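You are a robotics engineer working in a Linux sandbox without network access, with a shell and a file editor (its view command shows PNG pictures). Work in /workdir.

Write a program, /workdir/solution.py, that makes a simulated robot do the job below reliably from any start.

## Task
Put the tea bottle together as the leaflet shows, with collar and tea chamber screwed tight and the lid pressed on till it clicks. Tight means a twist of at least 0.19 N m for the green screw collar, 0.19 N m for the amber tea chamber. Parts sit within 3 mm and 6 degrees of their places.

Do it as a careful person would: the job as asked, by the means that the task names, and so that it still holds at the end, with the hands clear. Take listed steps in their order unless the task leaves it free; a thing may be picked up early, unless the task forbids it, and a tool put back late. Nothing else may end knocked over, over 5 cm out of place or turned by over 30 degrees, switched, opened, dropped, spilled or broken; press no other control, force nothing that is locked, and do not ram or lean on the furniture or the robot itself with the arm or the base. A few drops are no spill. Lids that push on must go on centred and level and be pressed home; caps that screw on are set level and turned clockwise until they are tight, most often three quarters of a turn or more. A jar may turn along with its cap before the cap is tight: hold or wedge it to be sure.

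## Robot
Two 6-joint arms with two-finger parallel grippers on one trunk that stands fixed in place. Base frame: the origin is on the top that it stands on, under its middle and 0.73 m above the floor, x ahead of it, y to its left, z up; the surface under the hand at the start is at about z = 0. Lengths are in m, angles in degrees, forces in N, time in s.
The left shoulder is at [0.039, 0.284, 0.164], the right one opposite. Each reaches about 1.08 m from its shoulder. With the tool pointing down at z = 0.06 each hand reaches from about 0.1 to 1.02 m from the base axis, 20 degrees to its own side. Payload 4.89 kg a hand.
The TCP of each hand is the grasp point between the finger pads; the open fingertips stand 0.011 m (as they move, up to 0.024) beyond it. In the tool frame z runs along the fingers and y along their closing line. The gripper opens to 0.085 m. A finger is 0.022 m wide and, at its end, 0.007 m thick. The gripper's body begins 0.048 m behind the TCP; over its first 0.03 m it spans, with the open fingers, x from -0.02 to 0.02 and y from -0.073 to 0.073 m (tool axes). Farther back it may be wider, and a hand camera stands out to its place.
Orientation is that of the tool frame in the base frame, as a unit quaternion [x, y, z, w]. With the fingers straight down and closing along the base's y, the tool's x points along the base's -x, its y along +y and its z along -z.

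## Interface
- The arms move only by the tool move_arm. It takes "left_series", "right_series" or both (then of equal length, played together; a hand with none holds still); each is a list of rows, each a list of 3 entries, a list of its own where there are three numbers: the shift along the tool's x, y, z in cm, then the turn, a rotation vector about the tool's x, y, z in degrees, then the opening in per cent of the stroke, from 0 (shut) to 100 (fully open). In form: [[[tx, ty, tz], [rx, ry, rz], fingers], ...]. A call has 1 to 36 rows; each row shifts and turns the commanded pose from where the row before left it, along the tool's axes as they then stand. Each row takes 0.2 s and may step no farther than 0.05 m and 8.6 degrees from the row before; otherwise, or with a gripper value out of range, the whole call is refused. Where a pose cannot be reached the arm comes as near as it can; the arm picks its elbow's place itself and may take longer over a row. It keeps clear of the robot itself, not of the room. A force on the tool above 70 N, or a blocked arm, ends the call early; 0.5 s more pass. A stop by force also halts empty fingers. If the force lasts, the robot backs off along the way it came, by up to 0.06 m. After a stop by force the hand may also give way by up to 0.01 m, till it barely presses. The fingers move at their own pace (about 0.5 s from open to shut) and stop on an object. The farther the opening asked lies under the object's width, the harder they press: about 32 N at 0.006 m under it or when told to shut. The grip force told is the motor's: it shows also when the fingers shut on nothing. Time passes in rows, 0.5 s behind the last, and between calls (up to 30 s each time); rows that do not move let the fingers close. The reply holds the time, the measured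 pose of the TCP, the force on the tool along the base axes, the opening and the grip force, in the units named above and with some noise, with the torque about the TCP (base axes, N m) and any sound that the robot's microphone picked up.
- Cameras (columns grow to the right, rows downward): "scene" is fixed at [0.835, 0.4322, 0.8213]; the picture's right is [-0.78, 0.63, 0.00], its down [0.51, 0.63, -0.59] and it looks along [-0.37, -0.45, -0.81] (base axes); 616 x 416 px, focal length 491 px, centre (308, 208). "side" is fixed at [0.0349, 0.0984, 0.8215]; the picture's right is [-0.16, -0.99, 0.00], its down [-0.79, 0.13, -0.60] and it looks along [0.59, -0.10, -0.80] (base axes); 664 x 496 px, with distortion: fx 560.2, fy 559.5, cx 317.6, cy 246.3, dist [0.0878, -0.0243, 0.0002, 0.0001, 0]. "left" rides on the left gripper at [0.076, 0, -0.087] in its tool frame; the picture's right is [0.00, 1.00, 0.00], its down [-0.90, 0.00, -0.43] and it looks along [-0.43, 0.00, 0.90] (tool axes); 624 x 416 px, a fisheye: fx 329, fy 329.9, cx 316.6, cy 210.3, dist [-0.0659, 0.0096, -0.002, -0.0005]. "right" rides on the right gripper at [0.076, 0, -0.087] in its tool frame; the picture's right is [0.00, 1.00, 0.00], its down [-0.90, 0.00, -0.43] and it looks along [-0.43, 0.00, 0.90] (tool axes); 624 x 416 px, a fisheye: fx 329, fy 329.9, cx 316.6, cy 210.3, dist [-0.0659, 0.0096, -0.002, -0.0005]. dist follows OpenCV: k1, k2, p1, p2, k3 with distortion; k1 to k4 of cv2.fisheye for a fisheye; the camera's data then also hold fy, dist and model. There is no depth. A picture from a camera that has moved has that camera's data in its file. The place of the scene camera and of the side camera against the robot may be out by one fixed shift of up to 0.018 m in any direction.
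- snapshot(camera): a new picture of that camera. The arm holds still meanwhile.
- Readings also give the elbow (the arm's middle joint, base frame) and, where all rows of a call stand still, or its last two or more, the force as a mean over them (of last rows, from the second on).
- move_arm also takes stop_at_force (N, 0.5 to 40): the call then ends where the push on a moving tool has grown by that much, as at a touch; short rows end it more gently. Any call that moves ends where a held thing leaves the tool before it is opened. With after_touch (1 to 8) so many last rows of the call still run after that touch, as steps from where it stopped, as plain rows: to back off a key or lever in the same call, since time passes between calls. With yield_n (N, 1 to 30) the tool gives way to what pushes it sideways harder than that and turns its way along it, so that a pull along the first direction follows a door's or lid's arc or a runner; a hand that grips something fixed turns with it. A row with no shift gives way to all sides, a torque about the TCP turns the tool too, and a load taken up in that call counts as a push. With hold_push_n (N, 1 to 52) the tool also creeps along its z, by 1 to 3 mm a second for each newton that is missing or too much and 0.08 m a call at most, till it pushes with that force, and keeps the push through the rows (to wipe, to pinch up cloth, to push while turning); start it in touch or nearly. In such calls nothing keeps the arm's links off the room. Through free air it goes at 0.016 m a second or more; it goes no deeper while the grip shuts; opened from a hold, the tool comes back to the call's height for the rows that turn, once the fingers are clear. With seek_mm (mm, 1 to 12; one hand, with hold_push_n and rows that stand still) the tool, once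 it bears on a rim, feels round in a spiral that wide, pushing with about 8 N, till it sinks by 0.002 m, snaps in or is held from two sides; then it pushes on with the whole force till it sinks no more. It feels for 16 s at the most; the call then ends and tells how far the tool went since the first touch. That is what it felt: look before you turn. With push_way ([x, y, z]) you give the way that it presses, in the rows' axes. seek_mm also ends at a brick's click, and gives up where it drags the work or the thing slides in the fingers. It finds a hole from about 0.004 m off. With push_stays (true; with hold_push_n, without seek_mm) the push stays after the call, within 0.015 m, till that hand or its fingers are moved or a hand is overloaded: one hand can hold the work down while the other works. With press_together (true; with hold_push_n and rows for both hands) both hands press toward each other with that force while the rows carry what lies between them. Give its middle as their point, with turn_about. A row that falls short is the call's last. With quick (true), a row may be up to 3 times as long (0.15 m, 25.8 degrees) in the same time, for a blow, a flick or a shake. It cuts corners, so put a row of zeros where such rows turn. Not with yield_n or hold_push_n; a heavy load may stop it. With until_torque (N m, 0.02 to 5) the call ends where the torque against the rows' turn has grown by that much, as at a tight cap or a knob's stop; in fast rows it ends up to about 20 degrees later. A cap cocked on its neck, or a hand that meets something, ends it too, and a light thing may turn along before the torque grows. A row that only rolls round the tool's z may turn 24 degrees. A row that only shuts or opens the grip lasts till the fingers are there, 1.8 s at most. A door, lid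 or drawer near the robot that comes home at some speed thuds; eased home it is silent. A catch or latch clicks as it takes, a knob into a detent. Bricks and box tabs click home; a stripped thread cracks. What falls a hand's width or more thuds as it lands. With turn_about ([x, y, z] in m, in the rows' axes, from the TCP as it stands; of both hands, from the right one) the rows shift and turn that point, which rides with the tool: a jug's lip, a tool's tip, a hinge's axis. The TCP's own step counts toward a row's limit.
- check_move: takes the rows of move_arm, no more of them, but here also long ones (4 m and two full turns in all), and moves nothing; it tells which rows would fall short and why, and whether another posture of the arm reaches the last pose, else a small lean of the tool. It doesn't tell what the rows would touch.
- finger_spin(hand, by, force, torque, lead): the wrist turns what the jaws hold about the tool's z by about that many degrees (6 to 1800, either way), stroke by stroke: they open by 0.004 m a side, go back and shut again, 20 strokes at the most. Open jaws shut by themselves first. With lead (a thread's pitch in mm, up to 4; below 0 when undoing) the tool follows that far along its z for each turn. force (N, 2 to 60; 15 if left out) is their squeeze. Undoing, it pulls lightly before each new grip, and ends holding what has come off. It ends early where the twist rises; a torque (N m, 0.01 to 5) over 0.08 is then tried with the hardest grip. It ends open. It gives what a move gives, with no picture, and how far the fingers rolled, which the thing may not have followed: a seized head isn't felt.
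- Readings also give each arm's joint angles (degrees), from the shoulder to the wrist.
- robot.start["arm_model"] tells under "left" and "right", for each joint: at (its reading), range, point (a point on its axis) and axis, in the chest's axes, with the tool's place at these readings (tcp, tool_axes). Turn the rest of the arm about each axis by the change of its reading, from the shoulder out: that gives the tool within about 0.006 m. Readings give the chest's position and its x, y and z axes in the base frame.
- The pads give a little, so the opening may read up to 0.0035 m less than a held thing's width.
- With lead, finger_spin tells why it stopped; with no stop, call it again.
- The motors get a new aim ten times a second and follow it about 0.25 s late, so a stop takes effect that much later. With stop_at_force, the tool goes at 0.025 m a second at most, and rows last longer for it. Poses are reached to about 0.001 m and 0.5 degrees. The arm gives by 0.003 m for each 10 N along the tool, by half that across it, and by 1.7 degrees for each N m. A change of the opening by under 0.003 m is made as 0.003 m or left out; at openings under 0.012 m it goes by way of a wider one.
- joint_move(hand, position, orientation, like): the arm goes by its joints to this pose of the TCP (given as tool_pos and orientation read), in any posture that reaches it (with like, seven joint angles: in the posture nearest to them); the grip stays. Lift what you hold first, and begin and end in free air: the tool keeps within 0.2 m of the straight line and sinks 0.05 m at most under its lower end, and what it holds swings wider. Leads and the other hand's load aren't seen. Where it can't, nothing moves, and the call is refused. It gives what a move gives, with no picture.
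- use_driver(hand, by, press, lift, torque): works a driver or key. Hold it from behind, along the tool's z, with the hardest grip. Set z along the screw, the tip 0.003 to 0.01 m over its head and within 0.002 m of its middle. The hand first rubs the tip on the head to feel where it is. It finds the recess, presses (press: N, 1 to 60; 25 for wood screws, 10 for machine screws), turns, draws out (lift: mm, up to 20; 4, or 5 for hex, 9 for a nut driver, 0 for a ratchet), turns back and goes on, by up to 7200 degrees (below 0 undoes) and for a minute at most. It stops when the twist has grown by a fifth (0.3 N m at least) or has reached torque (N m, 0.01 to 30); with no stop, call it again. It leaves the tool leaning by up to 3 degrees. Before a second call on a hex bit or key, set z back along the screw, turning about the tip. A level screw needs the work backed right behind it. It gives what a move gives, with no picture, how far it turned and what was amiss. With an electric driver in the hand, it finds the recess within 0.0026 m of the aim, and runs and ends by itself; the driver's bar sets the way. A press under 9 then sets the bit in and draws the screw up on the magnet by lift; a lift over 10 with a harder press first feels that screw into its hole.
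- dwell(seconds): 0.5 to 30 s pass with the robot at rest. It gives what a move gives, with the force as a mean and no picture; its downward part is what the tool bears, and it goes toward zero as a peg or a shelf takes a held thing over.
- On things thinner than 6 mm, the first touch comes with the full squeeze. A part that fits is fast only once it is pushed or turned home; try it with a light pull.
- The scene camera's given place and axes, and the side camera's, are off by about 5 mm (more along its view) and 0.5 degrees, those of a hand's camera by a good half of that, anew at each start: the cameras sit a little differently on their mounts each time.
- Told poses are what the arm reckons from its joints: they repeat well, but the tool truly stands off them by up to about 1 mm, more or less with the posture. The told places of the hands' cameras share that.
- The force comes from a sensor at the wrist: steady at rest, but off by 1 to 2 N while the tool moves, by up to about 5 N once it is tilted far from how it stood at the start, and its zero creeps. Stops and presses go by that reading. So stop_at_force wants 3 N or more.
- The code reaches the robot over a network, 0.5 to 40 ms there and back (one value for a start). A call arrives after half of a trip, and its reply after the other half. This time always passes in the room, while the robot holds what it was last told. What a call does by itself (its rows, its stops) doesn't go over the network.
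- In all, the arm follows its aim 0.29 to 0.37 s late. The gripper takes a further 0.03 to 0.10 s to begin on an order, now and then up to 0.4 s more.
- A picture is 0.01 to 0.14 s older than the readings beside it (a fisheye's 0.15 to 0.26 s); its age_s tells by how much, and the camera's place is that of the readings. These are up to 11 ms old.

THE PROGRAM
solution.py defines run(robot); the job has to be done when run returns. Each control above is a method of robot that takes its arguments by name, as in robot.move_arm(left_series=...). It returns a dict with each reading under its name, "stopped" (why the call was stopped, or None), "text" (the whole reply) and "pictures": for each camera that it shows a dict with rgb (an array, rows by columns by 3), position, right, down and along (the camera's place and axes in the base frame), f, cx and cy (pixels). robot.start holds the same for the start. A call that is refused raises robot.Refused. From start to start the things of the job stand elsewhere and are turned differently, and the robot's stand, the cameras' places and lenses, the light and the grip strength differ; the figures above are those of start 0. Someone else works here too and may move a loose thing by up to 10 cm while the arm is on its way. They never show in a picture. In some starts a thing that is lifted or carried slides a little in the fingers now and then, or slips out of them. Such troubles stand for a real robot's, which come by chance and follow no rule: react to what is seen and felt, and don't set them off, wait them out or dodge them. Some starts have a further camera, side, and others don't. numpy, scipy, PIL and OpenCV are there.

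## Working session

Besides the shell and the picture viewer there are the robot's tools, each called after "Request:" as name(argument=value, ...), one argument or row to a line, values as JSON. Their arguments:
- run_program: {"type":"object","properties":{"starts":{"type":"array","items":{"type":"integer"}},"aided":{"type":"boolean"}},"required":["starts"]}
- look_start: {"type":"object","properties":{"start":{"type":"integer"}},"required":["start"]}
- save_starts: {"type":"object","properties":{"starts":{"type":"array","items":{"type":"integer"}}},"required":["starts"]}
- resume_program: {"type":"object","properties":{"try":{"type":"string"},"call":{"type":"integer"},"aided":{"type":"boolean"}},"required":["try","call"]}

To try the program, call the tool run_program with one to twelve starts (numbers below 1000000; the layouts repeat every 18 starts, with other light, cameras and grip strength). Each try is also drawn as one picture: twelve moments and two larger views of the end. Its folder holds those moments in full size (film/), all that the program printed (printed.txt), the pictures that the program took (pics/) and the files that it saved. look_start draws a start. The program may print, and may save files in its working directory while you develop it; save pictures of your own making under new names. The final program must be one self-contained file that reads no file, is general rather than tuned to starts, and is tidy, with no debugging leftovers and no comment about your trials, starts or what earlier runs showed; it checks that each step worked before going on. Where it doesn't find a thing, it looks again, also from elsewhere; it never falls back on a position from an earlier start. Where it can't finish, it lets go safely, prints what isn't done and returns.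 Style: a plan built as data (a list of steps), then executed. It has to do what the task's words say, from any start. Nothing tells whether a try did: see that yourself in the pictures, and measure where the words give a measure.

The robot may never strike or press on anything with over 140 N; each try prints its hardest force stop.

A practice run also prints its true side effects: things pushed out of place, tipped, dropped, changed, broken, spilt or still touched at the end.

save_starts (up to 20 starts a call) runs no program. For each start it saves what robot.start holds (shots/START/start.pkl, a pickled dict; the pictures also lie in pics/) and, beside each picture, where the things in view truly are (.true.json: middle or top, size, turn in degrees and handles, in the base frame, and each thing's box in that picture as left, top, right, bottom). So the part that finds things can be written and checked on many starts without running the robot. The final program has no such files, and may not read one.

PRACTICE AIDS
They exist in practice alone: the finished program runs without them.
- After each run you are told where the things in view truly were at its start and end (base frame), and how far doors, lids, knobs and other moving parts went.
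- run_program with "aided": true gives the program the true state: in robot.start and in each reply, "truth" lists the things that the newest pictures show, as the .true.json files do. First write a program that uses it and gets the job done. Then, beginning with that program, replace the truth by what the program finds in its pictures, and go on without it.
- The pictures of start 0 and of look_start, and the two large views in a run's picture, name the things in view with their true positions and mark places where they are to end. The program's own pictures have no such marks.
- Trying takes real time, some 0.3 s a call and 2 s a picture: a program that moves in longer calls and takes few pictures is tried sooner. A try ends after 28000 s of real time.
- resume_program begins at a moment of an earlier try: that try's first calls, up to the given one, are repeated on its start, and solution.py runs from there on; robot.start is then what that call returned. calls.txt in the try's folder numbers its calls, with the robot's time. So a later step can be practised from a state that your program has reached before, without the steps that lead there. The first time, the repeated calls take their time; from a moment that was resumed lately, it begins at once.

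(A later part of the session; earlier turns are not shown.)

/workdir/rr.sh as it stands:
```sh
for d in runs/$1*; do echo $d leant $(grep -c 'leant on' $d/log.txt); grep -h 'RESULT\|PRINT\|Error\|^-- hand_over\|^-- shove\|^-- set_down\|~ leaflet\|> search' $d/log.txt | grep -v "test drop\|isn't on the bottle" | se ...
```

```bash
cd /workdir && sed -n 520,725p src/d_job.py
```

```text
        for over in (0.13, 0.045):
            self.travel([*grasp.place[:2], pose.middle[2] + part.depth(-pose.axis) + over], grasp.heading, grasp.pitch)
            views.append(self.hand.look())
        self.tried.pop()
        seen = self.spot(views, part, pose)
        if seen is None:
            self.lost.add(part)
            return False
        self.poses[part] = seen
        moved, turned = np.linalg.norm([seen.middle - pose.middle, seen.axis - pose.axis], axis=1)
        return seen.score > 0.0 and moved < 0.01 and turned < 0.1

    def take(self, part, grasp):
        """Take hold of a part; if the fingers shut on nothing, it counts as lost."""
        hand, grip, pose = self.hand, grasp.grip, self.poses[part]
        self.tried.append(grasp)
        hand.opening = grip.clear
        top = pose.middle[2] + part.depth(-pose.axis)
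        above = top + 0.005 + tip_length(grip.clear) + 0.011 * abs(np.sin(np.radians(grasp.pitch)))
        self.travel([*grasp.place[:2], above], grasp.heading, grasp.pitch)
        hand.settle(grasp.place[:2], 0.0005)
        if grip is FLAT_RING:
            hand.sink(grasp.place[2] - 0.003, 3.0)
            hand.rise(hand.pos[2] + 0.0007)
        elif hand.sink(grasp.place[2], 4.0) and hand.pos[2] > grasp.place[2] + 0.005:
            raise Trouble(f"the fingers met something on their way down to the {part.name}")
        if grip is GRIPS[RING]:
            return self.coax_ring(grasp)
        hand.grip(grip.asked)
        if grip not in (FLAT_RING, TURNING[SLEEVE]) and not hand.holds(grip.width):
            if hand.width > grip.asked + 0.002:
                raise Trouble(f"the fingers caught the {part.name} askew")
            self.lost.add(part)
            return self.let_go()
        held = hand.carried(pose)
        held.middle[1], held.axis[1] = -grip.aside, 0.0
        self.load = Load(part, grip, Pose(held.middle, held.axis / np.linalg.norm(held.axis)))

    def coax_ring(self, grasp):
        """Find the opening at which the soft ring is held but not squeezed against its post, and lift it off."""
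        hand, grip, rest = self.hand, GRIPS[RING], self.poses[RING]
        opening, met = grip.asked, False
        for _ in range(24):
            hand.grip(opening)
            squeeze = hand.mean_squeeze()
            if squeeze > 1.3:
                opening, met = opening + 0.0005, True
            elif squeeze < 0.2 and not met:
                opening -= 0.0003
            else:
                expected = hand.carried(rest)
                hand.shift(0.008 * UP, 0.003)
                seen = match([hand.look()], RING, hand.seen_at(expected), ANYWAY, LEVEL, 12)
                if seen.score > SURE and seen.middle[2] > rest.middle[2] + 0.0055 and seen.tilt < rest.tilt + 4:
                    self.load = Load(RING, grip, hand.carried(seen))
                    return
                hand.shift(-0.008 * UP, 0.003)
                opening -= 0.00025
            hand.grip(grip.clear)
            if opening < 0.039:
                break
            hand.settle(grasp.place[:2], 0.0005)
        raise Trouble("the ring doesn't come off its post")

    def stand_up(self, part):
        """Stand a part upright at a free place; one that has toppled is passed to the other hand on the way."""
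        pose, grip = self.poses[part], TURNING[part]
        passing = pose.tilt > 60 and part is not SLEEVE
        pads = pose.middle + pose.axis * (grip.tips - part.height / 2)
        floor = max(0.0, pose.middle[2] - part.depth(pose.axis))
        grasps = []
        for heading in (pose.lean, pose.lean + 180.0) if 6 < pose.tilt < 174 else range(0, 360, 15):
            lean = np.degrees(np.arctan2(pose.axis[:2] @ unit(heading), pose.axis[2]))
            for pitch in range(-50, 61, 5):
                axes = tool_axes(heading, pitch)
                tips = pads + 0.007 * axes[:, 2]
                tips -= axes[:, 2] * max(0.0, floor + 0.002 + 0.011 * abs(axes[2, 0]) - tips[2]) / -axes[2, 2]
                costs = [cost + 0.1 * passing for _, cost in releases(part, pitch + lean)]
                costs += [0.0] * bool(passing and abs(wrap(pitch + lean)) > 99)
                if costs and (tips - pads) @ axes[:, 2] > 0.0:
                    place = tips - axes[:, 2] * tip_length(grip.width)
                    grasps.append(Grasp(grip, place, heading, pitch, min(costs) + steepness(pitch)))
        self.lost.add(part)
        grasp = self.choose(part, grasps)
        if self.has_room(part, grasp):
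            self.take(part, grasp)
        if self.load:
            self.hand.shift(0.05 * UP)
            if part is not SLEEVE:      # which is squashed out of shape
                self.measure_load(self.hand.look(), loose=True)
            if passing and abs(self.load.upright) > 90:
                self.hand_over()
            self.set_down()

    def shove(self, part):
        """Push a part away from the bottle with the fingers shut and slanted; the ring is drawn from inside."""
        pose, ways = self.poses[part], []
        others = [there for other, there in self.poses.items() if other not in (part, BODY)]
        spot = np.append(pose.xy, max(0.0, pose.middle[2] - part.depth(pose.axis)) + 0.008)
        for course, turn, (side, pitch) in product(range(0, 360, 20), range(-40, 41, 20), ((0, 40.0), (180, -28.0))):
            heading, ahead = bearing(self.axis - pose.xy) + side + turn, np.append(unit(course), 0.0)
            tips = spot - (part is not RING) * (part.depth(pose.axis, ahead) + 0.016) * ahead
            way = Grasp(SHUT, tips - tool_axes(heading, pitch)[:, 2] * tip_length(0.0), heading, pitch, stroke=0.07 * ahead)
            goal = Pose(pose.middle + 0.06 * ahead)
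            gaps = [self.room(replace(way, place=way.place + share * way.stroke), part) for share in (0.3, 0.6, 1.0)]
            gaps += [apart(goal, others) - 0.055, 0.06 - self.beyond(goal.xy)]
            if part is not RING:
                gaps.append(clearance(part, pose, way.points()))
            way.cost = -2 * np.minimum(gaps, 0.0).sum() - 0.3 * np.linalg.norm(goal.xy - self.axis)
            ways.append(way)
        way = self.choose(part, [way for way in ways if not self.fouls_bottle(way)])
        hand = self.hand
        hand.opening = 0.0
        self.tried.append(way)
        self.lost.add(part)
        self.travel(way.place + 0.07 * UP, way.heading, way.pitch)
        if hand.sink(way.place[2] - 0.005, 3.0):
            hand.shift(0.001 * UP)
        hand.feel(way.stroke, 10.0 if part is RING else 6.0)
        hand.shift(-0.08 * way.stroke)
        hand.shift(0.07 * UP)

    def hand_over(self):
        """Turn the load's top toward the other hand, in mid-air, and let that one take it."""
        giver, taker = self.hand, self.hands[self.hand is self.hands[0]]
        part, grip = self.load.part, GRIPS[self.load.part]
        upright = wrap(self.load.upright + 10.0) - 10.0     # the wrist swings farther back than forward
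        meeting = np.array([np.clip(np.mean(self.spots, 0)[0], 0.33, 0.44), 0.0, 0.45])
        toward = 180.0 + 110.0 * giver.sign         # askew, to keep both wrists out of line with their shoulders
        giver.rise(HIGH)
        giver.move(meeting, toward if upright > 0 else toward - 180.0 * giver.sign)
        giver.move(meeting, pitch=np.clip(upright - 75.0 * np.sign(upright), -105.0, 84.0))
        pose = self.measure_load(giver.look(), loose=True)
        bank = giver.sign * pose.tilt
        place = pose.middle + pose.axis * (grip.tips - part.height / 2 + tip_length(grip.width))
        ready = place + 0.08 * pose.axis
        try:
            taker.opening = grip.clear
            taker.move(ready + 0.12 * pose.axis - 0.04 * UP, toward - 90.0 * giver.sign, 0.0)
            taker.move(ready, bank=bank)
            taker.move(place + 0.04 * pose.axis, bank=bank)
            taker.feel(place - taker.pos, 6.0)
            taker.grip(grip.asked)
            if not taker.holds(grip.width):
                raise Trouble(f"the {taker.side} hand missed the {part.name}")
        except Trouble:
            taker.grip(grip.clear)
            taker.move(ready, bank=bank)
            self.park(taker)
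            raise
        giver.grip(self.load.grip.clear)
        self.hand, self.load = taker, Load(part, grip, taker.carried(pose))
        giver.shift(-0.08 * giver.rot[:, 2])
        self.park(giver)
        taker.move([*meeting[:2], HIGH + 0.03])

    def set_down(self):
        """Put the load down at a free place: upright if the hand can swing that far, else on its side."""
        hand, load = self.hand, self.load
        others = [pose for part, pose in self.poses.items() if part is not load.part]
        spots = [spot for spot in self.spots if all(np.linalg.norm(spot - other.xy) > 0.062 for other in others)]
        ways = []
        for spot, heading, (pitch, cost) in product(spots or [hand.pos[:2]], range(0, 360, 15),
                                                    releases(load.part, load.upright) or [(0.0, 0.0)]):
            axes = tool_axes(heading, pitch)
            place = np.append(spot, FLOORS[1] + load.part.depth(axes @ load.pose.axis)) - axes @ load.pose.middle
            ways.append(Grasp(load.grip, place, heading, pitch, cost + 0.02 * np.linalg.norm(spot - hand.pos[:2])))
        way = self.choose(load.part, ways, [hand])
        self.travel(way.place + 0.02 * UP, way.heading, way.pitch, 0.06)
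        hand.sink(way.place[2] - 0.012, 3.0)
        hand.grip(load.grip.clear)
        self.lose()
        hand.shift(0.05 * UP, 0.02)

    def measure_load(self, view, loose=False):
        """Put the load's pose in the fingers right from a view; gives it in the base frame."""
        hand, part = self.hand, self.load.part
        expected = hand.seen_at(self.load.pose)
        view.screens = []
        steady = match([view], part, expected)
        free = best(match([view], part, Pose(expected.middle - slid * UP, expected.axis), ANYWAY, [hand.rot[:, 1]], 8)
                    for slid in (0.0, 0.004, 0.008))
        pose = steady if steady.score > 0.85 * free.score and not loose else free
        if pose.score < 0.25:
            raise Trouble(f"the {part.name} doesn't show in the fingers")
        self.load.pose = hand.carried(pose)
        return pose

    # ------------------------------------------------------------ joining

    def line_up(self):
        """Bring the load exactly over the bottle; gives the TCP's offset from its foot."""
        hand, load, part, steady = self.hand, self.load, self.load.part, False
        for number in range(6):
            heading = hand.neutral(self.axis)
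            offset = -tool_axes(heading, load.upright) @ (load.pose.middle - load.pose.axis * part.height / 2)
            hang = max(offset[2], tip_length(hand.width))
            place = [*(self.axis + offset[:2] - 0.06 * unit(heading)), self.bottle.height + hang + 0.02]
            self.travel(place, heading, load.upright, hang - 0.005)
            view = hand.look()
            pose = self.measure_load(view)
            view.screens = [(part, pose)]
            error = self.spot_bottle([view], [self.bottle])
            if error is None:
                self.lost.add(BODY)
                raise Trouble("the bottle isn't where it was")
```

```bash
cd /workdir && cat src/a_head.py src/c_hand.py; cat src/x13.py
```

```text
from contextlib import suppress
from dataclasses import dataclass, field, replace
from functools import cache
from itertools import cycle, product

import cv2
import numpy as np
from scipy.spatial import ConvexHull
from scipy.spatial.transform import Rotation

STROKE = 0.085
UP = np.array([0.0, 0.0, 1.0])
LEVEL, ANYWAY = np.eye(3)[:2], np.eye(3)
REACHES = np.array([12, 8, 5, 3, 2, 1.5, 1.5])      # pixels searched for an edge in the rounds of a fit


class Trouble(Exception):
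    """A step went wrong in a way that another attempt may put right."""


def wrap(degrees):
    return (degrees + 180.0) % 360.0 - 180.0


def unit(degrees):
    return np.array([np.cos(np.radians(degrees)), np.sin(np.radians(degrees))])


def bearing(vector):
    return np.degrees(np.arctan2(vector[1], vector[0]))


def tool_axes(heading, pitch=0.0, bank=0.0):
    """Fingers down and the camera standing out toward a heading; pitch swings the camera up, bank the +y finger."""
    x = np.append(unit(heading), 0.0)
    swing = Rotation.from_euler("YX", [pitch, -bank], degrees=True).as_matrix()
    return np.column_stack([x, np.cross(-UP, x), -UP]) @ swing


def tip_length(opening):
    """How far the fingertips stand beyond the TCP at an opening."""
    return np.sqrt(0.0571 ** 2 - (opening / 2 - 0.005) ** 2) - 0.0321


# ---------------------------------------------------------------- moving

@cache
def hand_points(opening):
    """Points over the fingers, their links, the gripper's body, its camera and the wrist, in the tool's frame."""
    tip, half = tip_length(opening), opening / 2
    boxes = (((-0.011, 0.011), (half, half + 0.008), (tip - 0.02, tip)),
             ((-0.014, 0.014), (half, half + 0.022), (-0.02, tip - 0.028)),
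             ((-0.02, 0.02), (0.0, 0.073), (-0.078, -0.02)),
             ((-0.06, 0.098), (0.0, 0.035), (-0.125, -0.077)),
             ((-0.04, 0.04), (0.0, 0.04), (-0.28, -0.125)))
    grids = [np.meshgrid(*(np.linspace(low, high, 2 + int((high - low) / spacing)) for low, high in box))
             for box, spacing in zip(boxes, (0.006, 0.01, 0.014, 0.02, 0.02))]
    points = np.vstack([np.stack(grid, -1).reshape(-1, 3) for grid in grids])
    return np.vstack([points, points * [1, -1, 1]])


class Hand:
    """One arm with its gripper and camera."""

    def __init__(self, robot, side):
        self.robot, self.side = robot, side
        self.sign = 1 if side == "left" else -1
        model = robot.start["arm_model"][side]
        self.shoulder = np.add(model["point"][0], robot.start["chest position"])
        self.base = self.shoulder[:2]
        self.wrist_offset = abs(np.subtract(model["tcp"], model["point"][0]) @ model["axis"][1])
        self.roll_sign = np.sign(model["axis"][-1][2])
        self.opening = STROKE
        self.mount = np.zeros(6)
        self.balks = 0              # how often it has been held up in the present step
        self.read(robot.start)

    def read(self, reply):
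        def get(name):
            return reply[f"{self.side}_{name}"]

        self.pos = np.array(get("tool_pos"))
        self.rot = Rotation.from_quat(get("orientation")).as_matrix()
        self.force, self.twist = np.array(get("contact_force")), get("torque")[2]
        self.width, self.squeeze = get("grip_width"), get("grasp_force")
        self.stopped, self.text = reply["stopped"], reply["text"]
        self.dropped = "left the tool" in (self.stopped or "")
        x, y, z = self.rot.T
        if abs(y[2]) < 0.5:
            heading, self.pitch, self.bank = np.degrees([np.arctan2(y[0], -y[1]), np.arctan2(x[2], -z[2]), np.arcsin(y[2])])
        else:
            heading, self.pitch, self.bank = np.degrees([np.arctan2(x[1], x[0]), np.arcsin(x[2]), np.arctan2(y[2], -z[2])])
        rough = self.neutral(self.pos) + self.roll_sign * get("joint angles")[-1]
        self.heading = rough + wrap(heading - rough)

    def neutral(self, place):
        """The heading that has the wrist's roll in the middle of its range at a place."""
        dx, dy = place[:2] - self.base
        aside = np.arcsin(min(1.0, self.wrist_offset / np.hypot(dx, dy)))
        return 180.0 + np.degrees(np.arctan2(dy, dx) + self.sign * aside)

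    def arm_points(self, place, heading, pitch):
        """Points along the upper arm and the forearm when the hand is at a pose; the last one is the wrist."""
        fingers = tool_axes(heading, pitch)[:, 2]
        outward = np.append(-unit(self.neutral(place - 0.242 * fingers)), 0.0)
        inward = self.sign * self.wrist_offset * np.cross(outward, UP)
        swing = np.array([fingers[2], -fingers @ outward])
        wrist = place - 0.242 * fingers + 0.1 * swing @ [outward, UP] / np.linalg.norm(swing)
        shoulder = self.shoulder + inward
        span = wrist - shoulder
        bend = np.sqrt(max(0.41 ** 2 / (span @ span) - 0.25, 0.0))
        elbow = shoulder + span / 2 + bend * (span @ outward * UP - span[2] * outward)
        return np.vstack([np.linspace(shoulder, elbow, 10), np.linspace(elbow, wrist, 6) - inward, wrist])

    def row(self, shift=(0, 0, 0), turn=(0, 0, 0)):
        return [[100.0 * v for v in shift], [float(v) for v in turn], float(100.0 * self.opening / STROKE)]

    def play(self, rows, **options):
        for first in range(0, len(rows), 36):
            self.read(self.robot.move_arm(**{f"{self.side}_series": rows[first:first + 36]}, **options))
            if self.dropped:
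                raise Trouble("a part slipped out of the fingers")
            if "out of reach" in self.text:
                self.balks += 1
                raise Trouble(f"the {self.side} hand doesn't reach")
            if self.stopped:
                break

    def rows_through(self, stations):
        """One row to each station in turn; a station is a place and the tool's angles."""
        rows, pos, rot = [], self.pos, self.rot
        for place, *angles in stations:
            following = tool_axes(*angles)
            rows.append(self.row(rot.T @ (place - pos), Rotation.from_matrix(rot.T @ following).as_rotvec(degrees=True)))
            pos, rot = place, following
        return rows

    def move(self, place, heading=None, pitch=None, bank=0.0, pace=0.04):
        """A straight, eased move."""
        begin = np.array([*self.pos, self.heading, self.pitch, self.bank])
        end = np.array([*place, self.heading if heading is None else heading, self.pitch if pitch is None else pitch, bank])
        count = max(np.linalg.norm((end - begin)[:3]) / pace, np.linalg.norm((end - begin)[3:]) / 7.5)
        weights = [0.4] + [1.0] * int(np.ceil(count)) + [0.4] if count > 1 else [1.0]
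        stations = begin + np.outer(np.cumsum(weights) / sum(weights), end - begin)
        self.play(self.rows_through([(station[:3], *station[3:]) for station in stations]))
        if self.stopped:
            self.balks += 1
            raise Trouble(f"the {self.side} hand was stopped on its way")

    def shift(self, step, pace=0.04):
        self.move(self.pos + step, pace=pace)

    def rise(self, height, pace=0.04):
        self.move([*self.pos[:2], height], pace=pace)

    def feel(self, step, force, creep=0.0):
        """Go slowly by a step and creep over its last stretch, stopping at a touch; tells whether it touched."""
        length, rows = max(np.linalg.norm(step), 1e-6), []
        for stretch, pace in ((length - creep, 0.005), (min(length, creep), 0.001)):
            count = int(np.ceil(stretch / pace))
            rows += [self.row(self.rot.T @ step * stretch / length / count) for _ in range(count)]
        self.play(rows, stop_at_force=force)
        return bool(self.stopped)

    def sink(self, height, force, creep=0.0):
        return self.feel(UP * (height - self.pos[2]), force, creep)

    def settle(self, xy, tolerance=0.0003):
        """Bring the TCP exactly over a place. The joints stick on tiny moves, so each try takes a run-up."""
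        for _ in range(6):
            miss = np.append(xy - self.pos[:2], 0.0)
            if np.linalg.norm(miss) < tolerance:
                return
            run_up = np.append(0.002 * unit(self.neutral(self.pos) + 90), 0.004)
            self.play([self.row(self.rot.T @ run_up), self.row(), self.row(self.rot.T @ (0.7 * miss - run_up))])

    def reaches(self, stations):
        """Whether the hand can go through each (place, heading, pitch) in turn."""
        place, heading, pitch = stations[0]
        begin, end = np.array([*self.pos, self.heading, self.pitch]), np.array([*place, heading, pitch])
        between = [(station[:3], *station[3:]) for station in np.linspace(begin, end, 5)[1:-1]]
        rows = self.rows_through(between + list(stations))
        return "short" not in self.robot.check_move(**{f"{self.side}_series": rows})["text"]

    def grip(self, opening):
        self.opening = float(np.clip(opening, 0.0, STROKE))
        self.play([self.row()] * 3)

    def holds(self, width):
        return self.squeeze > 5.0 and abs(self.width - width) < 0.003

    def mean_squeeze(self):
        readings = [self.squeeze]
        for _ in range(2):
            self.read(self.robot.dwell(seconds=0.5))
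            readings.append(self.squeeze)
        return np.mean(readings)

    def carried(self, pose):
        """A pose in the tool's frame."""
        return Pose((pose.middle - self.pos) @ self.rot, pose.axis @ self.rot)

    def seen_at(self, held):
        """A carried pose in the base frame."""
        return Pose(self.pos + self.rot @ held.middle, self.rot @ held.axis)

    def roll(self, degrees, step=20.0, **options):
        """Turn about the tool's z; more than zero is clockwise from above."""
        count = max(1, int(np.ceil(abs(degrees) / step)))
        self.play([self.row(turn=(0, 0, degrees / count))] * count, **options)

    def push(self, newtons, rows=8, **options):
        self.play([self.row()] * rows, hold_push_n=newtons, **options)

    def look(self):
        """A picture, taken once the arm has come to rest."""
        self.read(self.robot.dwell(seconds=0.5))
        picture = self.robot.snapshot(camera=self.side)["pictures"][self.side]
        return View(picture, self.pos, self.rot, self.width, self.mount)

_line_up, _dropped = Job.line_up, {}
def line_up(self):
    part, hand = self.load.part, self.hand
    if not _dropped:
        _dropped['rng'] = rng = np.random.default_rng(int(abs(self.homes[LID].xy).sum() * 1e7))
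        _dropped['want'] = [PARTS[1:][i] for i in rng.choice(7, 5, replace=False)]
    rng = _dropped['rng']
    if part in _dropped['want'] and _dropped.get(part, 0) < 2:
        if rng.uniform() < 0.25:
            heading = hand.neutral(self.axis)
            offset = -tool_axes(heading, self.load.upright) @ (self.load.pose.middle - self.load.pose.axis * part.height / 2)
            hang = max(offset[2], tip_length(hand.width))
            r = rng.uniform(0.04, 0.07); how = 'near'
            self.travel([*(self.axis + offset[:2] - r * unit(heading + rng.uniform(-40, 40))), self.bottle.height + hang + 0.02], heading, self.load.upright, hang)
        else:
            how = 'lift'; hand.rise(rng.uniform(0.16, 0.24)); hand.move(hand.pos + [*rng.uniform(-0.015, 0.015, 2), 0], None, hand.pitch + rng.uniform(6, 25))
        hand.grip(self.load.grip.clear if part is not RING else 0.06 * (hand.width > 0.03)); hand.shift(0.03 * UP); hand.read(self.robot.dwell(seconds=2)); hand.shift(0.01 * UP)
        t = SPY.T(part.name); log('RESULT dropped', part.name, how, t['centre'], t['tilt'], 'dist %.0f' % (1000 * np.linalg.norm(t['centre'][:2] - self.axis)))
        _dropped[part] = _dropped.get(part, 0) + (2 if t['tilt'] > 5 or part is RING or how == 'near' else 1)
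        hand.dropped = True
        raise Trouble('test drop')
    return _line_up(self)
Job.line_up = line_up
_perf13 = perform
def perform(job, step):
    if SPY.n > 2300: raise SystemExit_()
    return _perf13(job, step)
class SystemExit_(Exception): pass
```

```bash
cd /workdir && sh rr.sh 046 600; head -60 runs/046_start603/log.txt | cut -c1-200
```

```text
runs/046_start600 leant 0
;DROP sleeve near [0.488,0.047,0.028] 90 dist 79;sleeve t89 s.64 e0,-0,0 T 90;set_down ;sleeve t0 s.64 e-1,1,0 T 180
DROP collar lift [0.565,0.181,0.028] 0 dist 230;collar t0 s.57 e0,-0,-0 T 0
DROP collar lift [0.387,-0.171,0.026] 90 dist 164;collar t89 s.50 e-1,0,0 T 90;set_down ;collar t0 s.55 e-0,0,0 T 0
DROP disc lift [0.562,0.258,0.022] 0 dist 298;disc t5 s.44 e1,0,-1 T 0
DROP disc lift [0.544,0.229,0.022] 0 dist 265;disc t2 s.48 e0,-0,-0 T 0
DROP chamber near [0.508,-0.083,0.038] 22 dist 67;chamber t22 s.46 e-0,0,0 T 22;set_down ;chamber t0 s.52 e-0,0,0 T 0
DROP lid lift [0.407,0.235,0.015] 162 dist 267;lid t163 s.49 e0,-1,-0 T 162;hand_over ;set_down ;lid t0 s.62 e1,-0,0 T 0;the bottle is put together;

runs/046_start601 leant 0
;DROP sleeve lift [0.174,0.249,0.035] 90 dist 211;sleeve t89 s.64 e1,0,-0 T 90;set_down ;sleeve t89 s.60 e1,0,1 T 90;set_down ;sleeve t0 s.65 e0,0,1 T 0
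DROP basket lift [0.182,0.191,0.025] 85 dist 151;basket t84 s.46 e0,0,1 T 85;hand_over ;set_down ;basket t0 s.57 e0,0,1 T 0
DROP ring near [0.235,0.026,0.002] 180 dist 53;ring t0 s.63 e0,0,0 T 180;shove ring;ring t0 s.69 e-7,4,-15 T 129;shove ring;ring t2 s.66 e0,-1,-0 T 180
DROP chamber lift [0.236,-0.181,0.037] 0 dist 228;chamber t0 s.46 e-0,-1,0 T 0
DROP chamber lift [0.156,-0.179,0.033] 90 dist 222;chamber t89 s.45 e-0,-1,0 T 90;hand_over ;set_down ;chamber t0 s.46 e0,-0,0 T 0
DROP lid lift [0.239,-0.235,0.015] 0 dist 282;lid t0 s.61 e-1,-1,0 T 0
DROP lid lift [0.235,-0.235,0.015] 0 dist 282;lid t0 s.61 e-0,-1,0 T 0;the bottle is put together;

runs/046_start602 leant 0
;DROP sleeve lift [0.224,0.236,0.034] 0 dist 250;sleeve t0 s.62 e-0,0,1 T 0
DROP sleeve lift [0.176,0.233,0.034] 0 dist 247;sleeve t0 s.60 e-0,0,1 T 0
DROP ring lift [0.112,0.184,0.018] 27 dist 216;ring t28 s.65 e-0,1,1 T 27;the ring is out of reach;lay the ring on the basket; push the ring down; set the collar on the body; scre;

runs/046_start603 leant 0
body t0 s.00 e-0,-1,-0 T 0;the right hand doesn't reach
DROP basket lift [0.18,0.19,0.025] 85 dist 219;basket t85 s.41 e1,-0,1 T 85;the basket doesn't show in the fingers;set_down ;basket t85 s.40 e1,-0,0 T 85;hand_over ;set_down ;basket t0 s.51 e1,-0,1 T 0
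DROP ring lift [0.148,0.166,0.019] 30 dist 202;ring t30 s.62 e1,-0,1 T 30;the ring is out of reach;lay the ring on the basket; push the ring down; set the collar on the body; scre;

runs/046_start604 leant 0
the left camera's views of the body don't agree
DROP sleeve lift [0.414,-0.284,0.034] 0 dist 242;sleeve t0 s.63 e-1,-0,0 T 0;a part slipped out of the fingers;sleeve t0 s.61 e-1,-0,0 T 0
DROP sleeve lift [0.469,-0.253,0.034] 0 dist 202;sleeve t0 s.60 e-1,0,0 T 0
DROP ring lift [0.539,-0.221,0.019] 32 dist 179;ring t29 s.64 e-1,-0,0 T 32;the ring doesn't come off its post
DROP collar lift [0.488,0.094,0.028] 0 dist 146;collar t0 s.59 e-0,-0,0 T 0
DROP collar lift [0.469,0.092,0.028] 0 dist 144;collar t0 s.58 e-0,-0,1 T 0
DROP chamber lift [0.307,0.157,0.03] 180 dist 277;chamber t179 s.49 e0,-1,0 T 180;hand_over ;~ leaflet [0.184,-0.038,0.133] tilt 0 yaw 90.0;set_down ;chamber t0 s.52 e-0,-0,0 T 0
DROP lid near [0.526,-0.112,0.008] 180 dist 67;the fingers caught the lid askew;lid t179 s.56 e-1,-0,0 T 180;hand_over ;set_down ;lid t0 s.64 e-0,-0,0 T 0;the bottle is put together;

runs/046_start605 leant 0
;DROP basket near [0.323,-0.02,0.019] 85 dist 111;basket t84 s.32 e0,-0,-2 T 85;set_down ;the right hand doesn't reach;basket t84 s.44 e1,-0,1 T 85;hand_over ;set_down ;basket t0 s.57 e1,-0,1 T 0
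DROP ring lift [0.134,0.163,0.019] 32 dist 217;ring t31 s.67 e1,-0,1 T 32
DROP collar lift [0.107,-0.227,0.034] 157 dist 216;collar t158 s.44 e-0,-1,-0 T 157;disc t1 s.38 e-0,-0,-1 T 0;disc t151 s.40 e-35,3,2 T 0;the fingers met something on their way down to the disc;collar t177 s.46 e-0,-0,-1 T 177;hand_over ;set_down ;collar t0 s.53 e1,-0,1 T 0;disc t0 s.48 e-0,-0,-0 T 0
DROP chamber lift [0.176,-0.206,0.033] 90 dist 170;chamber t90 s.42 e-0,-0,-0 T 90;hand_over ;set_down ;chamber t0 s.49 e1,-0,0 T 0
DROP lid lift [0.226,-0.227,0.015] 0 dist 187;lid t0 s.61 e0,-0,0 T 0
DROP lid lift [0.237,-0.257,0.02] 13 dist 217;lid t12 s.62 e-0,-0,0 T 13;the bottle is put together;

===== survey 
#1 t1 L n1 | 560.4 40.4 329.3 h180 l0.0 F[0.2,0.0,0.0] T-0.01 c85.0 w85.1 g0.1 
#2 t2 R n1 | 588.1 -408.3 329.8 h180 l0.1 F[-0.6,-0.1,-0.6] T0.00 c85.0 w85.1 g0.0 
#3 t2 R n1 | 588.2 -408.3 330.0 h180 l0.1 F[0.0,-0.1,-0.7] T-0.01 c85.0 w85.1 g0.0 
#4 t4 R n7 | 469.8 -290.1 350.3 h179 l0.3 F[0.4,0.0,0.1] T0.02 c85.0 w85.1 g0.1 
#5 t8 L n14 | 289.9 140.2 330.3 h90 l0.2 F[-0.1,-1.0,0.1] T0.01 c85.0 w85.1 g0.1 
#7 snap left [0] survey 
#8 t11 L n6 | 410.4 139.8 330.0 h90 l0.2 F[-0.7,-0.5,-0.2] T0.00 c85.0 w85.1 g0.0 
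#10 snap left [1] survey 
#11 t13 L n1 | 410.1 139.7 330.2 h90 l0.3 F[-0.6,-0.4,-0.1] T0.00 c85.0 w85.1 g0.0 
#12 t16 L n15 | 469.7 289.3 349.8 h181 l0.4 F[-0.3,-0.7,-0.2] T0.01 c85.0 w85.1 g0.1 
#13 t20 R n15 | 289.3 -140.5 330.8 h270 l0.4 F[0.2,-0.4,0.0] T0.01 c85.0 w85.1 g0.0 
#15 snap right [2] survey 
#16 t23 R n6 | 410.2 -139.0 329.4 h270 l0.4 F[0.0,0.0,-0.3] T0.01 c85.0 w85.1 g0.1 
#18 snap right [3] survey 
     > survey  
       collar [ 123.3 -151.4   28. ] tilt 0.0 sc 0.55 ERR [0.3 0.6 0. ] ttilt 0
       lid [ 226.2 -226.1   15. ] tilt 0.0 sc 0.55 ERR [ 2.2 -1.1 -0. ] ttilt 0
       disc [ 127.  -228.4   21.9] tilt 0.0 sc 0.48 ERR [ 2.  -0.4 -0.1] ttilt 0
       chamber [ 223.5 -149.7   36.9] tilt 0.0 sc 0.43 ERR [ 0.5 -0.7 -0.1] ttilt 0
       sleeve [234.5 232.2  34.6] tilt 0.0 sc 0.51 ERR [ 0.5 -0.8  0.6] ttilt 0
       basket [241.  156.1  38.6] tilt 0.0 sc 0.45 ERR [ 1.  -1.9  0.6] ttilt 0
       ring [145.2 146.7  21.3] tilt 0.0 sc 0.45 ERR [ 5.2 -3.3  0.3] ttilt 0
       body [203.2 -29.7  62.5] tilt 0.0 sc 0.37 ERR [ 0.2 -1.7 -0.5] ttilt 0
===== calibrate left
#19 t34 R n1 | 410.0 -139.1 329.4 h270 l0.4 F[0.0,-0.6,-0.3] T0.01 c85.0 w85.1 g0.0 
#20 t37 R n15 | 469.4 -290.8 351.1 h179 l0.3 F[-0.5,0.6,-0.2] T0.01 c85.0 w85.1 g0.1 
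#21 t43 L n26 | 222.1 -27.2 328.3 h4 l0.4 F[0.5,-0.1,-0.1] T0.00 c85.0 w85.1 g0.0 
#22 t45 L n6 | 223.5 -29.1 169.6 h4 l0.4 F[-0.1,-0.2,0.4] T0.00 c85.0 w85.1 g0.0 
#24 snap left [4] calibrate left
     > spot_bottle  None [203.2 -29.7  62.5] tilt 0.0 sc 0.37 ERR [ 0.2 -1.7 -0.5] ttilt 0
-- search body
#25 t48 L n7 | 222.1 -28.1 330.4 h4 l0.3 F[0.2,-0.6,0.1] T-0.02 c85.0 w85.1 g0.1 
#26 t54 L n26 | 471.2 289.5 349.7 h180 l0.1 F[0.2,-0.8,0.4] T-0.01 c85.0 w85.1 g0.0 
#28 t57 R n12 | 203.5 -28.3 328.6 h111 l0.3 F[-0.2,-0.3,0.1] T0.01 c85.0 w85.1 g0.0 
#29 t59 R n4 | 204.0 -30.4 249.6 h111 l0.2 F[-0.4,-0.3,0.5] T0.03 c85.0 w85.1 g0.0 
#31 snap right [5] search body
#32 t64 R n19 | 203.0 -29.2 250.2 h231 l0.1 F[0.1,-0.1,0.1] T0.01 c85.0 w85.1 g0.1 
#34 snap right [6] search body
#35 t69 R n18 | 202.9 -29.4 249.7 h351 l0.5 F[0.1,-0.1,0.0] T0.00 c85.0 w85.1 g0.0 
#37 snap right [7] search body
#39 t82 R n34 | 203.0 -29.2 249.9 h111 l0.4 F[-0.1,-0.7,0.2] T-0.01 c85.0 w85.1 g0.1 
#40 t83 R n4 | 203.0 -28.5 175.0 h111 l0.3 F[-0.3,-0.1,0.1] T0.00 c85.0 w85.1 g0.0 
#42 snap right [8] search body
#43 t89 R n19 | 202.9 -28.7 174.6 h231 l0.3 F[-0.2,0.4,0.3] T0.00 c85.0 w85.1 g0.0 
#45 snap right [9] search body
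#46 t94 R n19 | 202.6 -28.6 174.8 h351 l0.3 F[-0.6,-0.2,0.0] T0.01 c85.0 w85.1 g0.0 
#48 snap right [10] search body
#49 t100 L n1 | 471.1 289.4 349.8 h180 l0.1 F[0.0,-1.1,-0.1] T-0.01 c85.0 w85.1 g0.0 
#50 t101 R n6 | 202.4 -29.1 330.2 h351 l0.3 F[-0.4,0.0,-0.5] T0.00 c85.0 w85.1 g0.0 
#51 t102 R n1 | 202.4 -29.0 330.1 h351 l0.4 F[-0.2,0.2,-0.2] T0.00 c85.0 w85.1 g0.1 
#52 t108 R n25 | 470.9 -288.8 351.0 h180 l0.3 F[-0.8,0.4,-0.2] T0.00 c85.0 w85.1 g0.0 
#53 t111 L n15 | 289.5 139.6 328.8 h90 l0.5 F[0.7,-0.1,0.0] T-0.01 c85.0 w85.1 g0.1 
#55 snap left [11] search body
#56 t114 L n6 | 410.6 139.8 329.8 h90 l0.2 F[-0.7,-0.7,-0.7] T-0.01 c85.0 w85.1 g0.0 
#58 snap left [12] search body
#59 t116 L n1 | 410.3 139.8 330.0 h90 l0.1 F[-0.2,-0.4,-0.5] T0.00 c85.0 w85.1 g0.1 
#60 t120 L n15 | 470.4 289.8 351.5 h180 l0.4 F[-0.1,-0.8,0.4] T-0.02 c85.0 w85.1 g0.0 
#61 t123 R n15 | 290.7 -139.8 330.4 h270 l0.1 F[-0.3,-0.4,-0.1] T0.01 c85.0 w85.1 g0.0 
#63 snap right [13] search body
```

```bash
cd /workdir && cat rs.py; cat src/z_hook.py; grep -n "ring" runs/046_start602/log.txt | head -60 | cut -c1-220
```

```text
# rs.py RUN title-part count: build a resuming solution
import sys,pickle,subprocess
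subprocess.run('./b.sh a_head.py b_see.py c_hand.py d_job.py '+__import__('os').environ.get('X',''),shell=True,cwd='/workdir')
st=[s for s in pickle.load(open(f'/workdir/runs/{sys.argv[1]}/states.pkl','rb')) if sys.argv[2] in s['title']][int(sys.argv[4]) if len(sys.argv)>4 else 0]
st['count']=int(sys.argv[3]) if len(sys.argv)>3 else 99
s=open('/workdir/solution.py').read().replace('RESUME = None','RESUME = '+repr(st)); open('/workdir/solution.py','w').write(s); print(st['title'],'call',st['n'])
calls=[l.split() for l in open(f'/workdir/runs/{sys.argv[1]}/calls.txt')]
print('resume at',max(int(c[0]) for c in calls if c[0].isdigit() and int(c[0])<=st['n'] and c[-1] in('dwell','move_arm')))


# ======== development harness ========
RESUME = None
import pickle as _pk, builtins as _b, traceback as _tb, time as _time
np.set_printoptions(precision=4, suppress=True, linewidth=200)
_log = open('log.txt', 'w')
def log(*a):
    _log.write(' '.join(str(x) for x in a).replace(', ', ',') + '\n'); _log.flush()
def print(*a):
    log('PRINT', *a); _b.print(*a)
ARM0 = {'left': {'at': [23.65, 15.11, 0.0, 73.91, 89.03, 90.0, 23.65], 'range': [[-170.0, 170.0], [-95.0, 112.0], [0.0, 0.0], [2.0, 164.0], [-66.0, 273.0], [-170.0, 170.0], [-175.0, 175.0]], 'point': [[0.06, 0.42, 0.0], [0.0046, 0.2936, 0.0], [0.0046, 0.2936, 0.0], [0.1587, 0.3691, 0.4103], [0.5177, 0.2119, 0.417], [0.4667, 0.0956, 0.417], [0.5584, 0.0554, 0.3171]], 'axis': [[0.0, 0.0, -1.0], [0.4012, 0.916, 0.0], [0.0, 0.0, 0.0], [0.4012, 0.916, 0.0], [-0.4012, -0.916, 0.0], [0.916, -0.4012, 0.0003], [-0.0002, 0.0001, 1.0]], 'tcp': [0.5584, 0.0554, 0.175], 'tool_axes': [[-1.0, 0.0001, -0.0002], [0.0001, 1.0, -0.0001], [0.0002, -0.0001, -1.0]]}, 'right': {'at': [-11.96, -6.85, 0.0, 95.12, 88.33, 90.14, -11.99], 'range': [[-170.0,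 170.0], [-95.0, 112.0], [0.0, 0.0], [2.0, 164.0], [-66.0, 273.0], [-170.0, 170.0], [-175.0, 175.0]], 'point': [[0.06, -0.42, 0.0], [0.0886, -0.285, 0.0], [0.0886, -0.285, 0.0], [0.0119, -0.4026, 0.422], [0.3952, -0.4839, 0.4339], [0.4215, -0.3596, 0.4339], [0.5194, -0.3806, 0.334]], 'axis': [[0.0, 0.0, 1.0], [0.2073, 0.9783, 0.0], [0.0, 0.0, 0.0], [0.2073, 0.9783, 0.0], [-0.2073, -0.9783, 0.0], [-0.9783, 0.2073, -0.0011], [0.0006, -0.0026, -1.0]], 'tcp': [0.5195, -0.381, 0.1919], 'tool_axes': [[-1.0, -0.0005, -0.0006], [-0.0005, 1.0, -0.0026], [0.0006, -0.0026, -1.0]]}}
class Spy:
    def __init__(s, robot):
        s.r = robot; s.start = dict({'arm_model': ARM0}, **robot.start); s.Refused = robot.Refused; s.truth = {}; s.shots = []; s.last = robot.start; s.n = 0; s.tag = ''
        s.note(robot.start)
    def note(s, rep):
        if 'left_tool_pos' in rep: s.last = rep
        for t in rep.get('truth') or []:
            n = t['name'].split()[-1] if 'tray' not in t['name'] else t['name'].split()[0]
            if 'tilt' not in t: continue
            o = s.truth.get(n)
            if o and (np.abs(np.subtract(o['centre'], t['centre'])).max() > (0.0005 if n in ('leaflet', 'grey', 'cream') else 0.0015) or abs(o['tilt'] - t['tilt']) > 1):
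                log('     ~', n, t['centre'], 'tilt', t['tilt'], 'yaw', t['yaw']); s.shown = True
                s.truth[n] = t
            elif o: o['now'] = t
            else: s.truth[n] = t
            s.truth[n]['now'] = {k: v for k, v in t.items() if k != 'now'}
        return rep
    def T(s, n): return s.truth[n]['now']
    def move_arm(s, **k):
        rep = s.r.move_arm(**k); s.n += 1
        h = 'left' if 'left_series' in k else 'right'; rows = k[h + '_series']
        R = Rotation.from_quat(rep[h + '_orientation']).as_matrix()
        extra = ' '.join(l for l in rep['text'].split('\n') if not l.startswith(('left_', 'right_', 'clock', 'chest', 'left joints', 'right joints')))
        extra = extra.replace("the force on the tool changed by as much as was asked; the commanded pose now lies on the row's line, as far along as the tool got", 'TOUCH').replace('; the commanded pose is now the measured one', '').replace('stopped in row ', 'r').replace(' (left hand)', '').replace(' (right hand)', '')
        opts = ' '.join('%s=%s' % (a.replace('stop_at_force', 'saf').replace('hold_push_n', 'push').replace('until_torque', 'ut'), v) for a, v in k.items() if 'series' not in a)
        log('#%d t%.0f %s n%d %s| %.1f %.1f %.1f h%.0f l%.1f F%s T%.2f c%.1f w%.1f g%.1f %s' % (s.n, rep['clock'], h[0].upper(), len(rows), opts, *(1000 * np.array(rep[h + '_tool_pos'])),
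            (np.degrees(np.arctan2(R[1, 1], R[0, 1])) + 90) % 360, np.degrees(np.arccos(min(1, -R[2, 2]))), rep[h + '_contact_force'], rep[h + '_torque'][2], rows[-1][2] * .85, 1000 * rep[h + '_grip_width'], rep[h + '_grasp_force'], extra[:300]))
        return s.note(rep)
    def check_move(s, **k):
        s.n += 1; return s.r.check_move(**k)
    def dwell(s, **k):
        s.n += 1; rep = s.r.dwell(**k)
        if 'heard' in rep['text'] or 'left the' in rep['text']: log('#%d dwell' % s.n, [l for l in rep['text'].split('\n') if 'heard' in l or 'left the' in l])
        return s.note(rep)
    def snapshot(s, camera):
        rep = s.note(s.r.snapshot(camera=camera)); s.n += 1
        pic = dict(rep['pictures'][camera]); pic['cam'] = camera; pic['tag'] = s.tag; pic['n'] = s.n
        pic['truth'] = {n: t['now'] for n, t in s.truth.items()}
        pic['seen'] = [t['name'].split()[-1] for t in rep.get('truth') or []]
        if camera in ('left', 'right'):
            pic['tool'] = (np.array(s.last[camera + '_tool_pos']), Rotation.from_quat(s.last[camera + '_orientation']).as_matrix()); pic['width'] = s.last[camera + '_grip_width']
        pic['png'] = cv2.imencode('.png', pic.pop('rgb'))[1]
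        s.shots.append(pic); log('#%d snap %s [%d] %s' % (s.n, camera, len(s.shots) - 1, s.tag))
        return rep
SPY = None
def _err(part, pose):
    t = SPY.truth.get(getattr(part, 'name', '')) if SPY else None
    if pose is None: return 'None'
    s = '%s tilt %.1f sc %.2f' % (np.round(pose.middle * 1000, 1), pose.tilt, pose.score)
    if t: s += ' ERR %s ttilt %s' % (np.round((pose.middle - t['now']['centre']) * 1000, 1), t['now']['tilt'])
    return s
def _wrap(name, after=None, head=False):
    f = getattr(Job, name, None)
    if f is None: return
    def g(self, *a, **k):
        global JOB
        JOB = self
        label = name + ' ' + ' '.join(getattr(x, 'name', x) for x in a if isinstance(x, (Part, str)))
        if head: log('=====' if head == 1 else '--', label); SPY.tag = label
        r = f(self, *a, **k)
        if after: log('     >', label, after(self, a, r))
        return r
    g.__name__ = name
    setattr(Job, name, g)
if 'Job' in globals():
    _wrap('survey', lambda j, a, r: ''.join('\n       %s %s' % (p.name, _err(p, q)) for p, q in j.poses.items()), 1)
    _wrap('calibrate', lambda j, a, r: '%s body %s' % (np.round(j.hand.mount * 1000, 1), _err(BODY, j.poses[BODY])), 1)
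    for _n in ('put', 'screw', 'press', 'ease_down', 'straighten'): _wrap(_n, None, 1)
    for _n in ('fetch', 'shove', 'hand_over', 'take', 'lower', 'set_down', 'stand_up', 'let_go', 'coax_ring'): _wrap(_n, None, 2)
    _wrap('line_up', lambda j, a, r: np.round(r * 1000, 1), 2)
    _wrap('search', lambda j, a, r: _err(a[0], j.poses[a[0]]), 2)
    _wrap('spot', lambda j, a, r: _err(a[1], r))
    _wrap('measure_load', lambda j, a, r: j.load.part.name + ' ' + _err(j.load.part, r))
    _wrap('spot_bottle', lambda j, a, r: '%s %s' % (None if r is None else round(r * 1000, 1), _err(BODY, j.poses[BODY])))
    _wrap('inspect', lambda j, a, r: '%s | %.1f %.1f' % (_err(a[0], j.poses[a[0]]), r[0] * 1000, r[1] * 1000), 2)
    _wrap('knob_offset', lambda j, a, r: '%.1f true %s' % (np.linalg.norm(r) * 1000, SPY.T('disc')['tilt'] if 'disc' in SPY.truth else '?'))
    _wrap('regrip', lambda j, a, r: '%s want %.1f' % (r, a[1] * 1000))
    _wrap('choose', lambda j, a, r: '%s h%.0f p%.0f room %.1f at %s' % (j.hand.side, r.heading, r.pitch, r.room * 1000, np.round(r.place * 1000)))
_states = []
def _state(j):
    return dict(poses={p.name: (q.middle.tolist(), q.axis.tolist()) for p, q in j.poses.items()}, fitted=[p.name for p in j.fitted], mounts=[h.mount.tolist() for h in j.hands], hand=j.hand.side,
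                driven=[p.name for p in j.driven], opening=[h.opening for h in j.hands], homes={p.name: q.middle.tolist() for p, q in j.homes.items()}, lost=[p.name for p in j.lost], placed=[p.name for p in j.placed])
if 'perform' in globals():
    _perform = perform
    def perform(job, step):
        if RESUME and not _states:
            P = {p.name: p for p in PARTS}
            job.poses = {P[n]: Pose(np.array(a), np.array(b)) for n, (a, b) in RESUME['poses'].items()}
            for n in RESUME['fitted'][1:]: job.poses[P[n]] = None; job.fit(P[n])
            for h, m, o in zip(job.hands, RESUME['mounts'], RESUME['opening']): h.mount = np.array(m); h.opening = o
            job.hand = job.hands[RESUME['hand'] == 'right']; job.driven = {P[n] for n in RESUME['driven']}
            job.homes = {P[n]: Pose(np.array(a)) for n, a in RESUME['homes'].items()}; job.lost = {P[n] for n in RESUME['lost']}; job.placed = {P[n] for n in RESUME['placed']}
            _p = job.poses; job.poses = job.homes; job.note_places(); job.poses = _p
            SPY.n = RESUME['n']
        _states.append(dict(_state(job), title=step.title, n=SPY.n)); _pk.dump(_states, open('states.pkl', 'wb'))
        return _perform(job, step)
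    if RESUME:
        _i = [s.title for s in PLAN].index(RESUME['title']); PLAN = PLAN[_i:_i + RESUME['count']]
_run = run
if len(__import__('os').sched_getaffinity(0)) > 0: cv2.setNumThreads(1)
def run(robot):
    global SPY
    SPY = spy = Spy(robot); t0 = _time.process_time()
    try: _run(spy)
    except Exception:
        log(_tb.format_exc()); _b.print('EXC', _tb.format_exc()[-300:])
    finally:
        log('cpu %.0f' % (_time.process_time() - t0))
        _pk.dump(spy.shots, open('shots.pkl', 'wb'))
19:       ring [126.3 165.   21.3] tilt 0.0 sc 0.51 ERR [3.3 2.  0.3] ttilt 0
245:===== put ring
246:-- fetch ring
247:     > choose ring left h90 p0 room 11.6 at [125. 165.  37.]
251:#216 snap left [42] fetch ring
253:#219 snap left [43] fetch ring
254:     > spot ring [123.5 162.3  21.3] tilt 0.0 sc 0.57 ERR [ 0.5 -0.7  0.3] ttilt 0
255:-- take ring
258:-- coax_ring 
272:     ~ ring [0.123,0.162,0.026] tilt 1 yaw -92.0
273:#248 snap left [44] coax_ring 
275:     ~ ring [0.123,0.163,0.021] tilt 1 yaw -92.0
279:     ~ ring [0.123,0.163,0.029] tilt 1 yaw -92.0
280:#256 snap left [45] coax_ring 
283:     ~ ring [0.123,0.163,0.211] tilt 0 yaw -92.0
285:     ~ ring [0.112,0.181,0.212] tilt 21 yaw -92.0
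287:     ~ ring [0.112,0.184,0.018] tilt 27 yaw -95.0
290:RESULT dropped ring lift [0.112,0.184,0.018] 27 dist 216
291:PRINT lay the ring on the basket: test drop
294:===== put ring
295:-- fetch ring
296:-- search ring
299:#268 snap left [46] search ring
301:#271 snap left [47] search ring
303:#274 snap left [48] search ring
306:#279 snap left [49] search ring
308:#282 snap left [50] search ring
310:#285 snap left [51] search ring
311:     > search ring [111.6 185.   19.6] tilt 28.3 sc 0.65 ERR [-0.4  1.   1.6] ttilt 27
314:PRINT lay the ring on the basket: the ring is out of reach
317:===== put ring
318:-- fetch ring
321:PRINT lay the ring on the basket: the ring is out of reach
324:===== put ring
325:-- fetch ring
328:PRINT lay the ring on the basket: the ring is out of reach
331:===== put ring
332:-- fetch ring
335:PRINT lay the ring on the basket: the ring is out of reach
338:===== put ring
339:-- fetch ring
342:PRINT lay the ring on the basket: the ring is out of reach
345:===== put ring
346:-- fetch ring
349:PRINT lay the ring on the basket: the ring is out of reach
352:===== put ring
353:-- fetch ring
356:PRINT lay the ring on the basket: the ring is out of reach
361:PRINT not done: lay the ring on the basket; push the ring down; set the collar on the body; screw the collar tight; lay the disc in the collar; set the chamber on the collar; screw the chamber tight; see that the dis
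```

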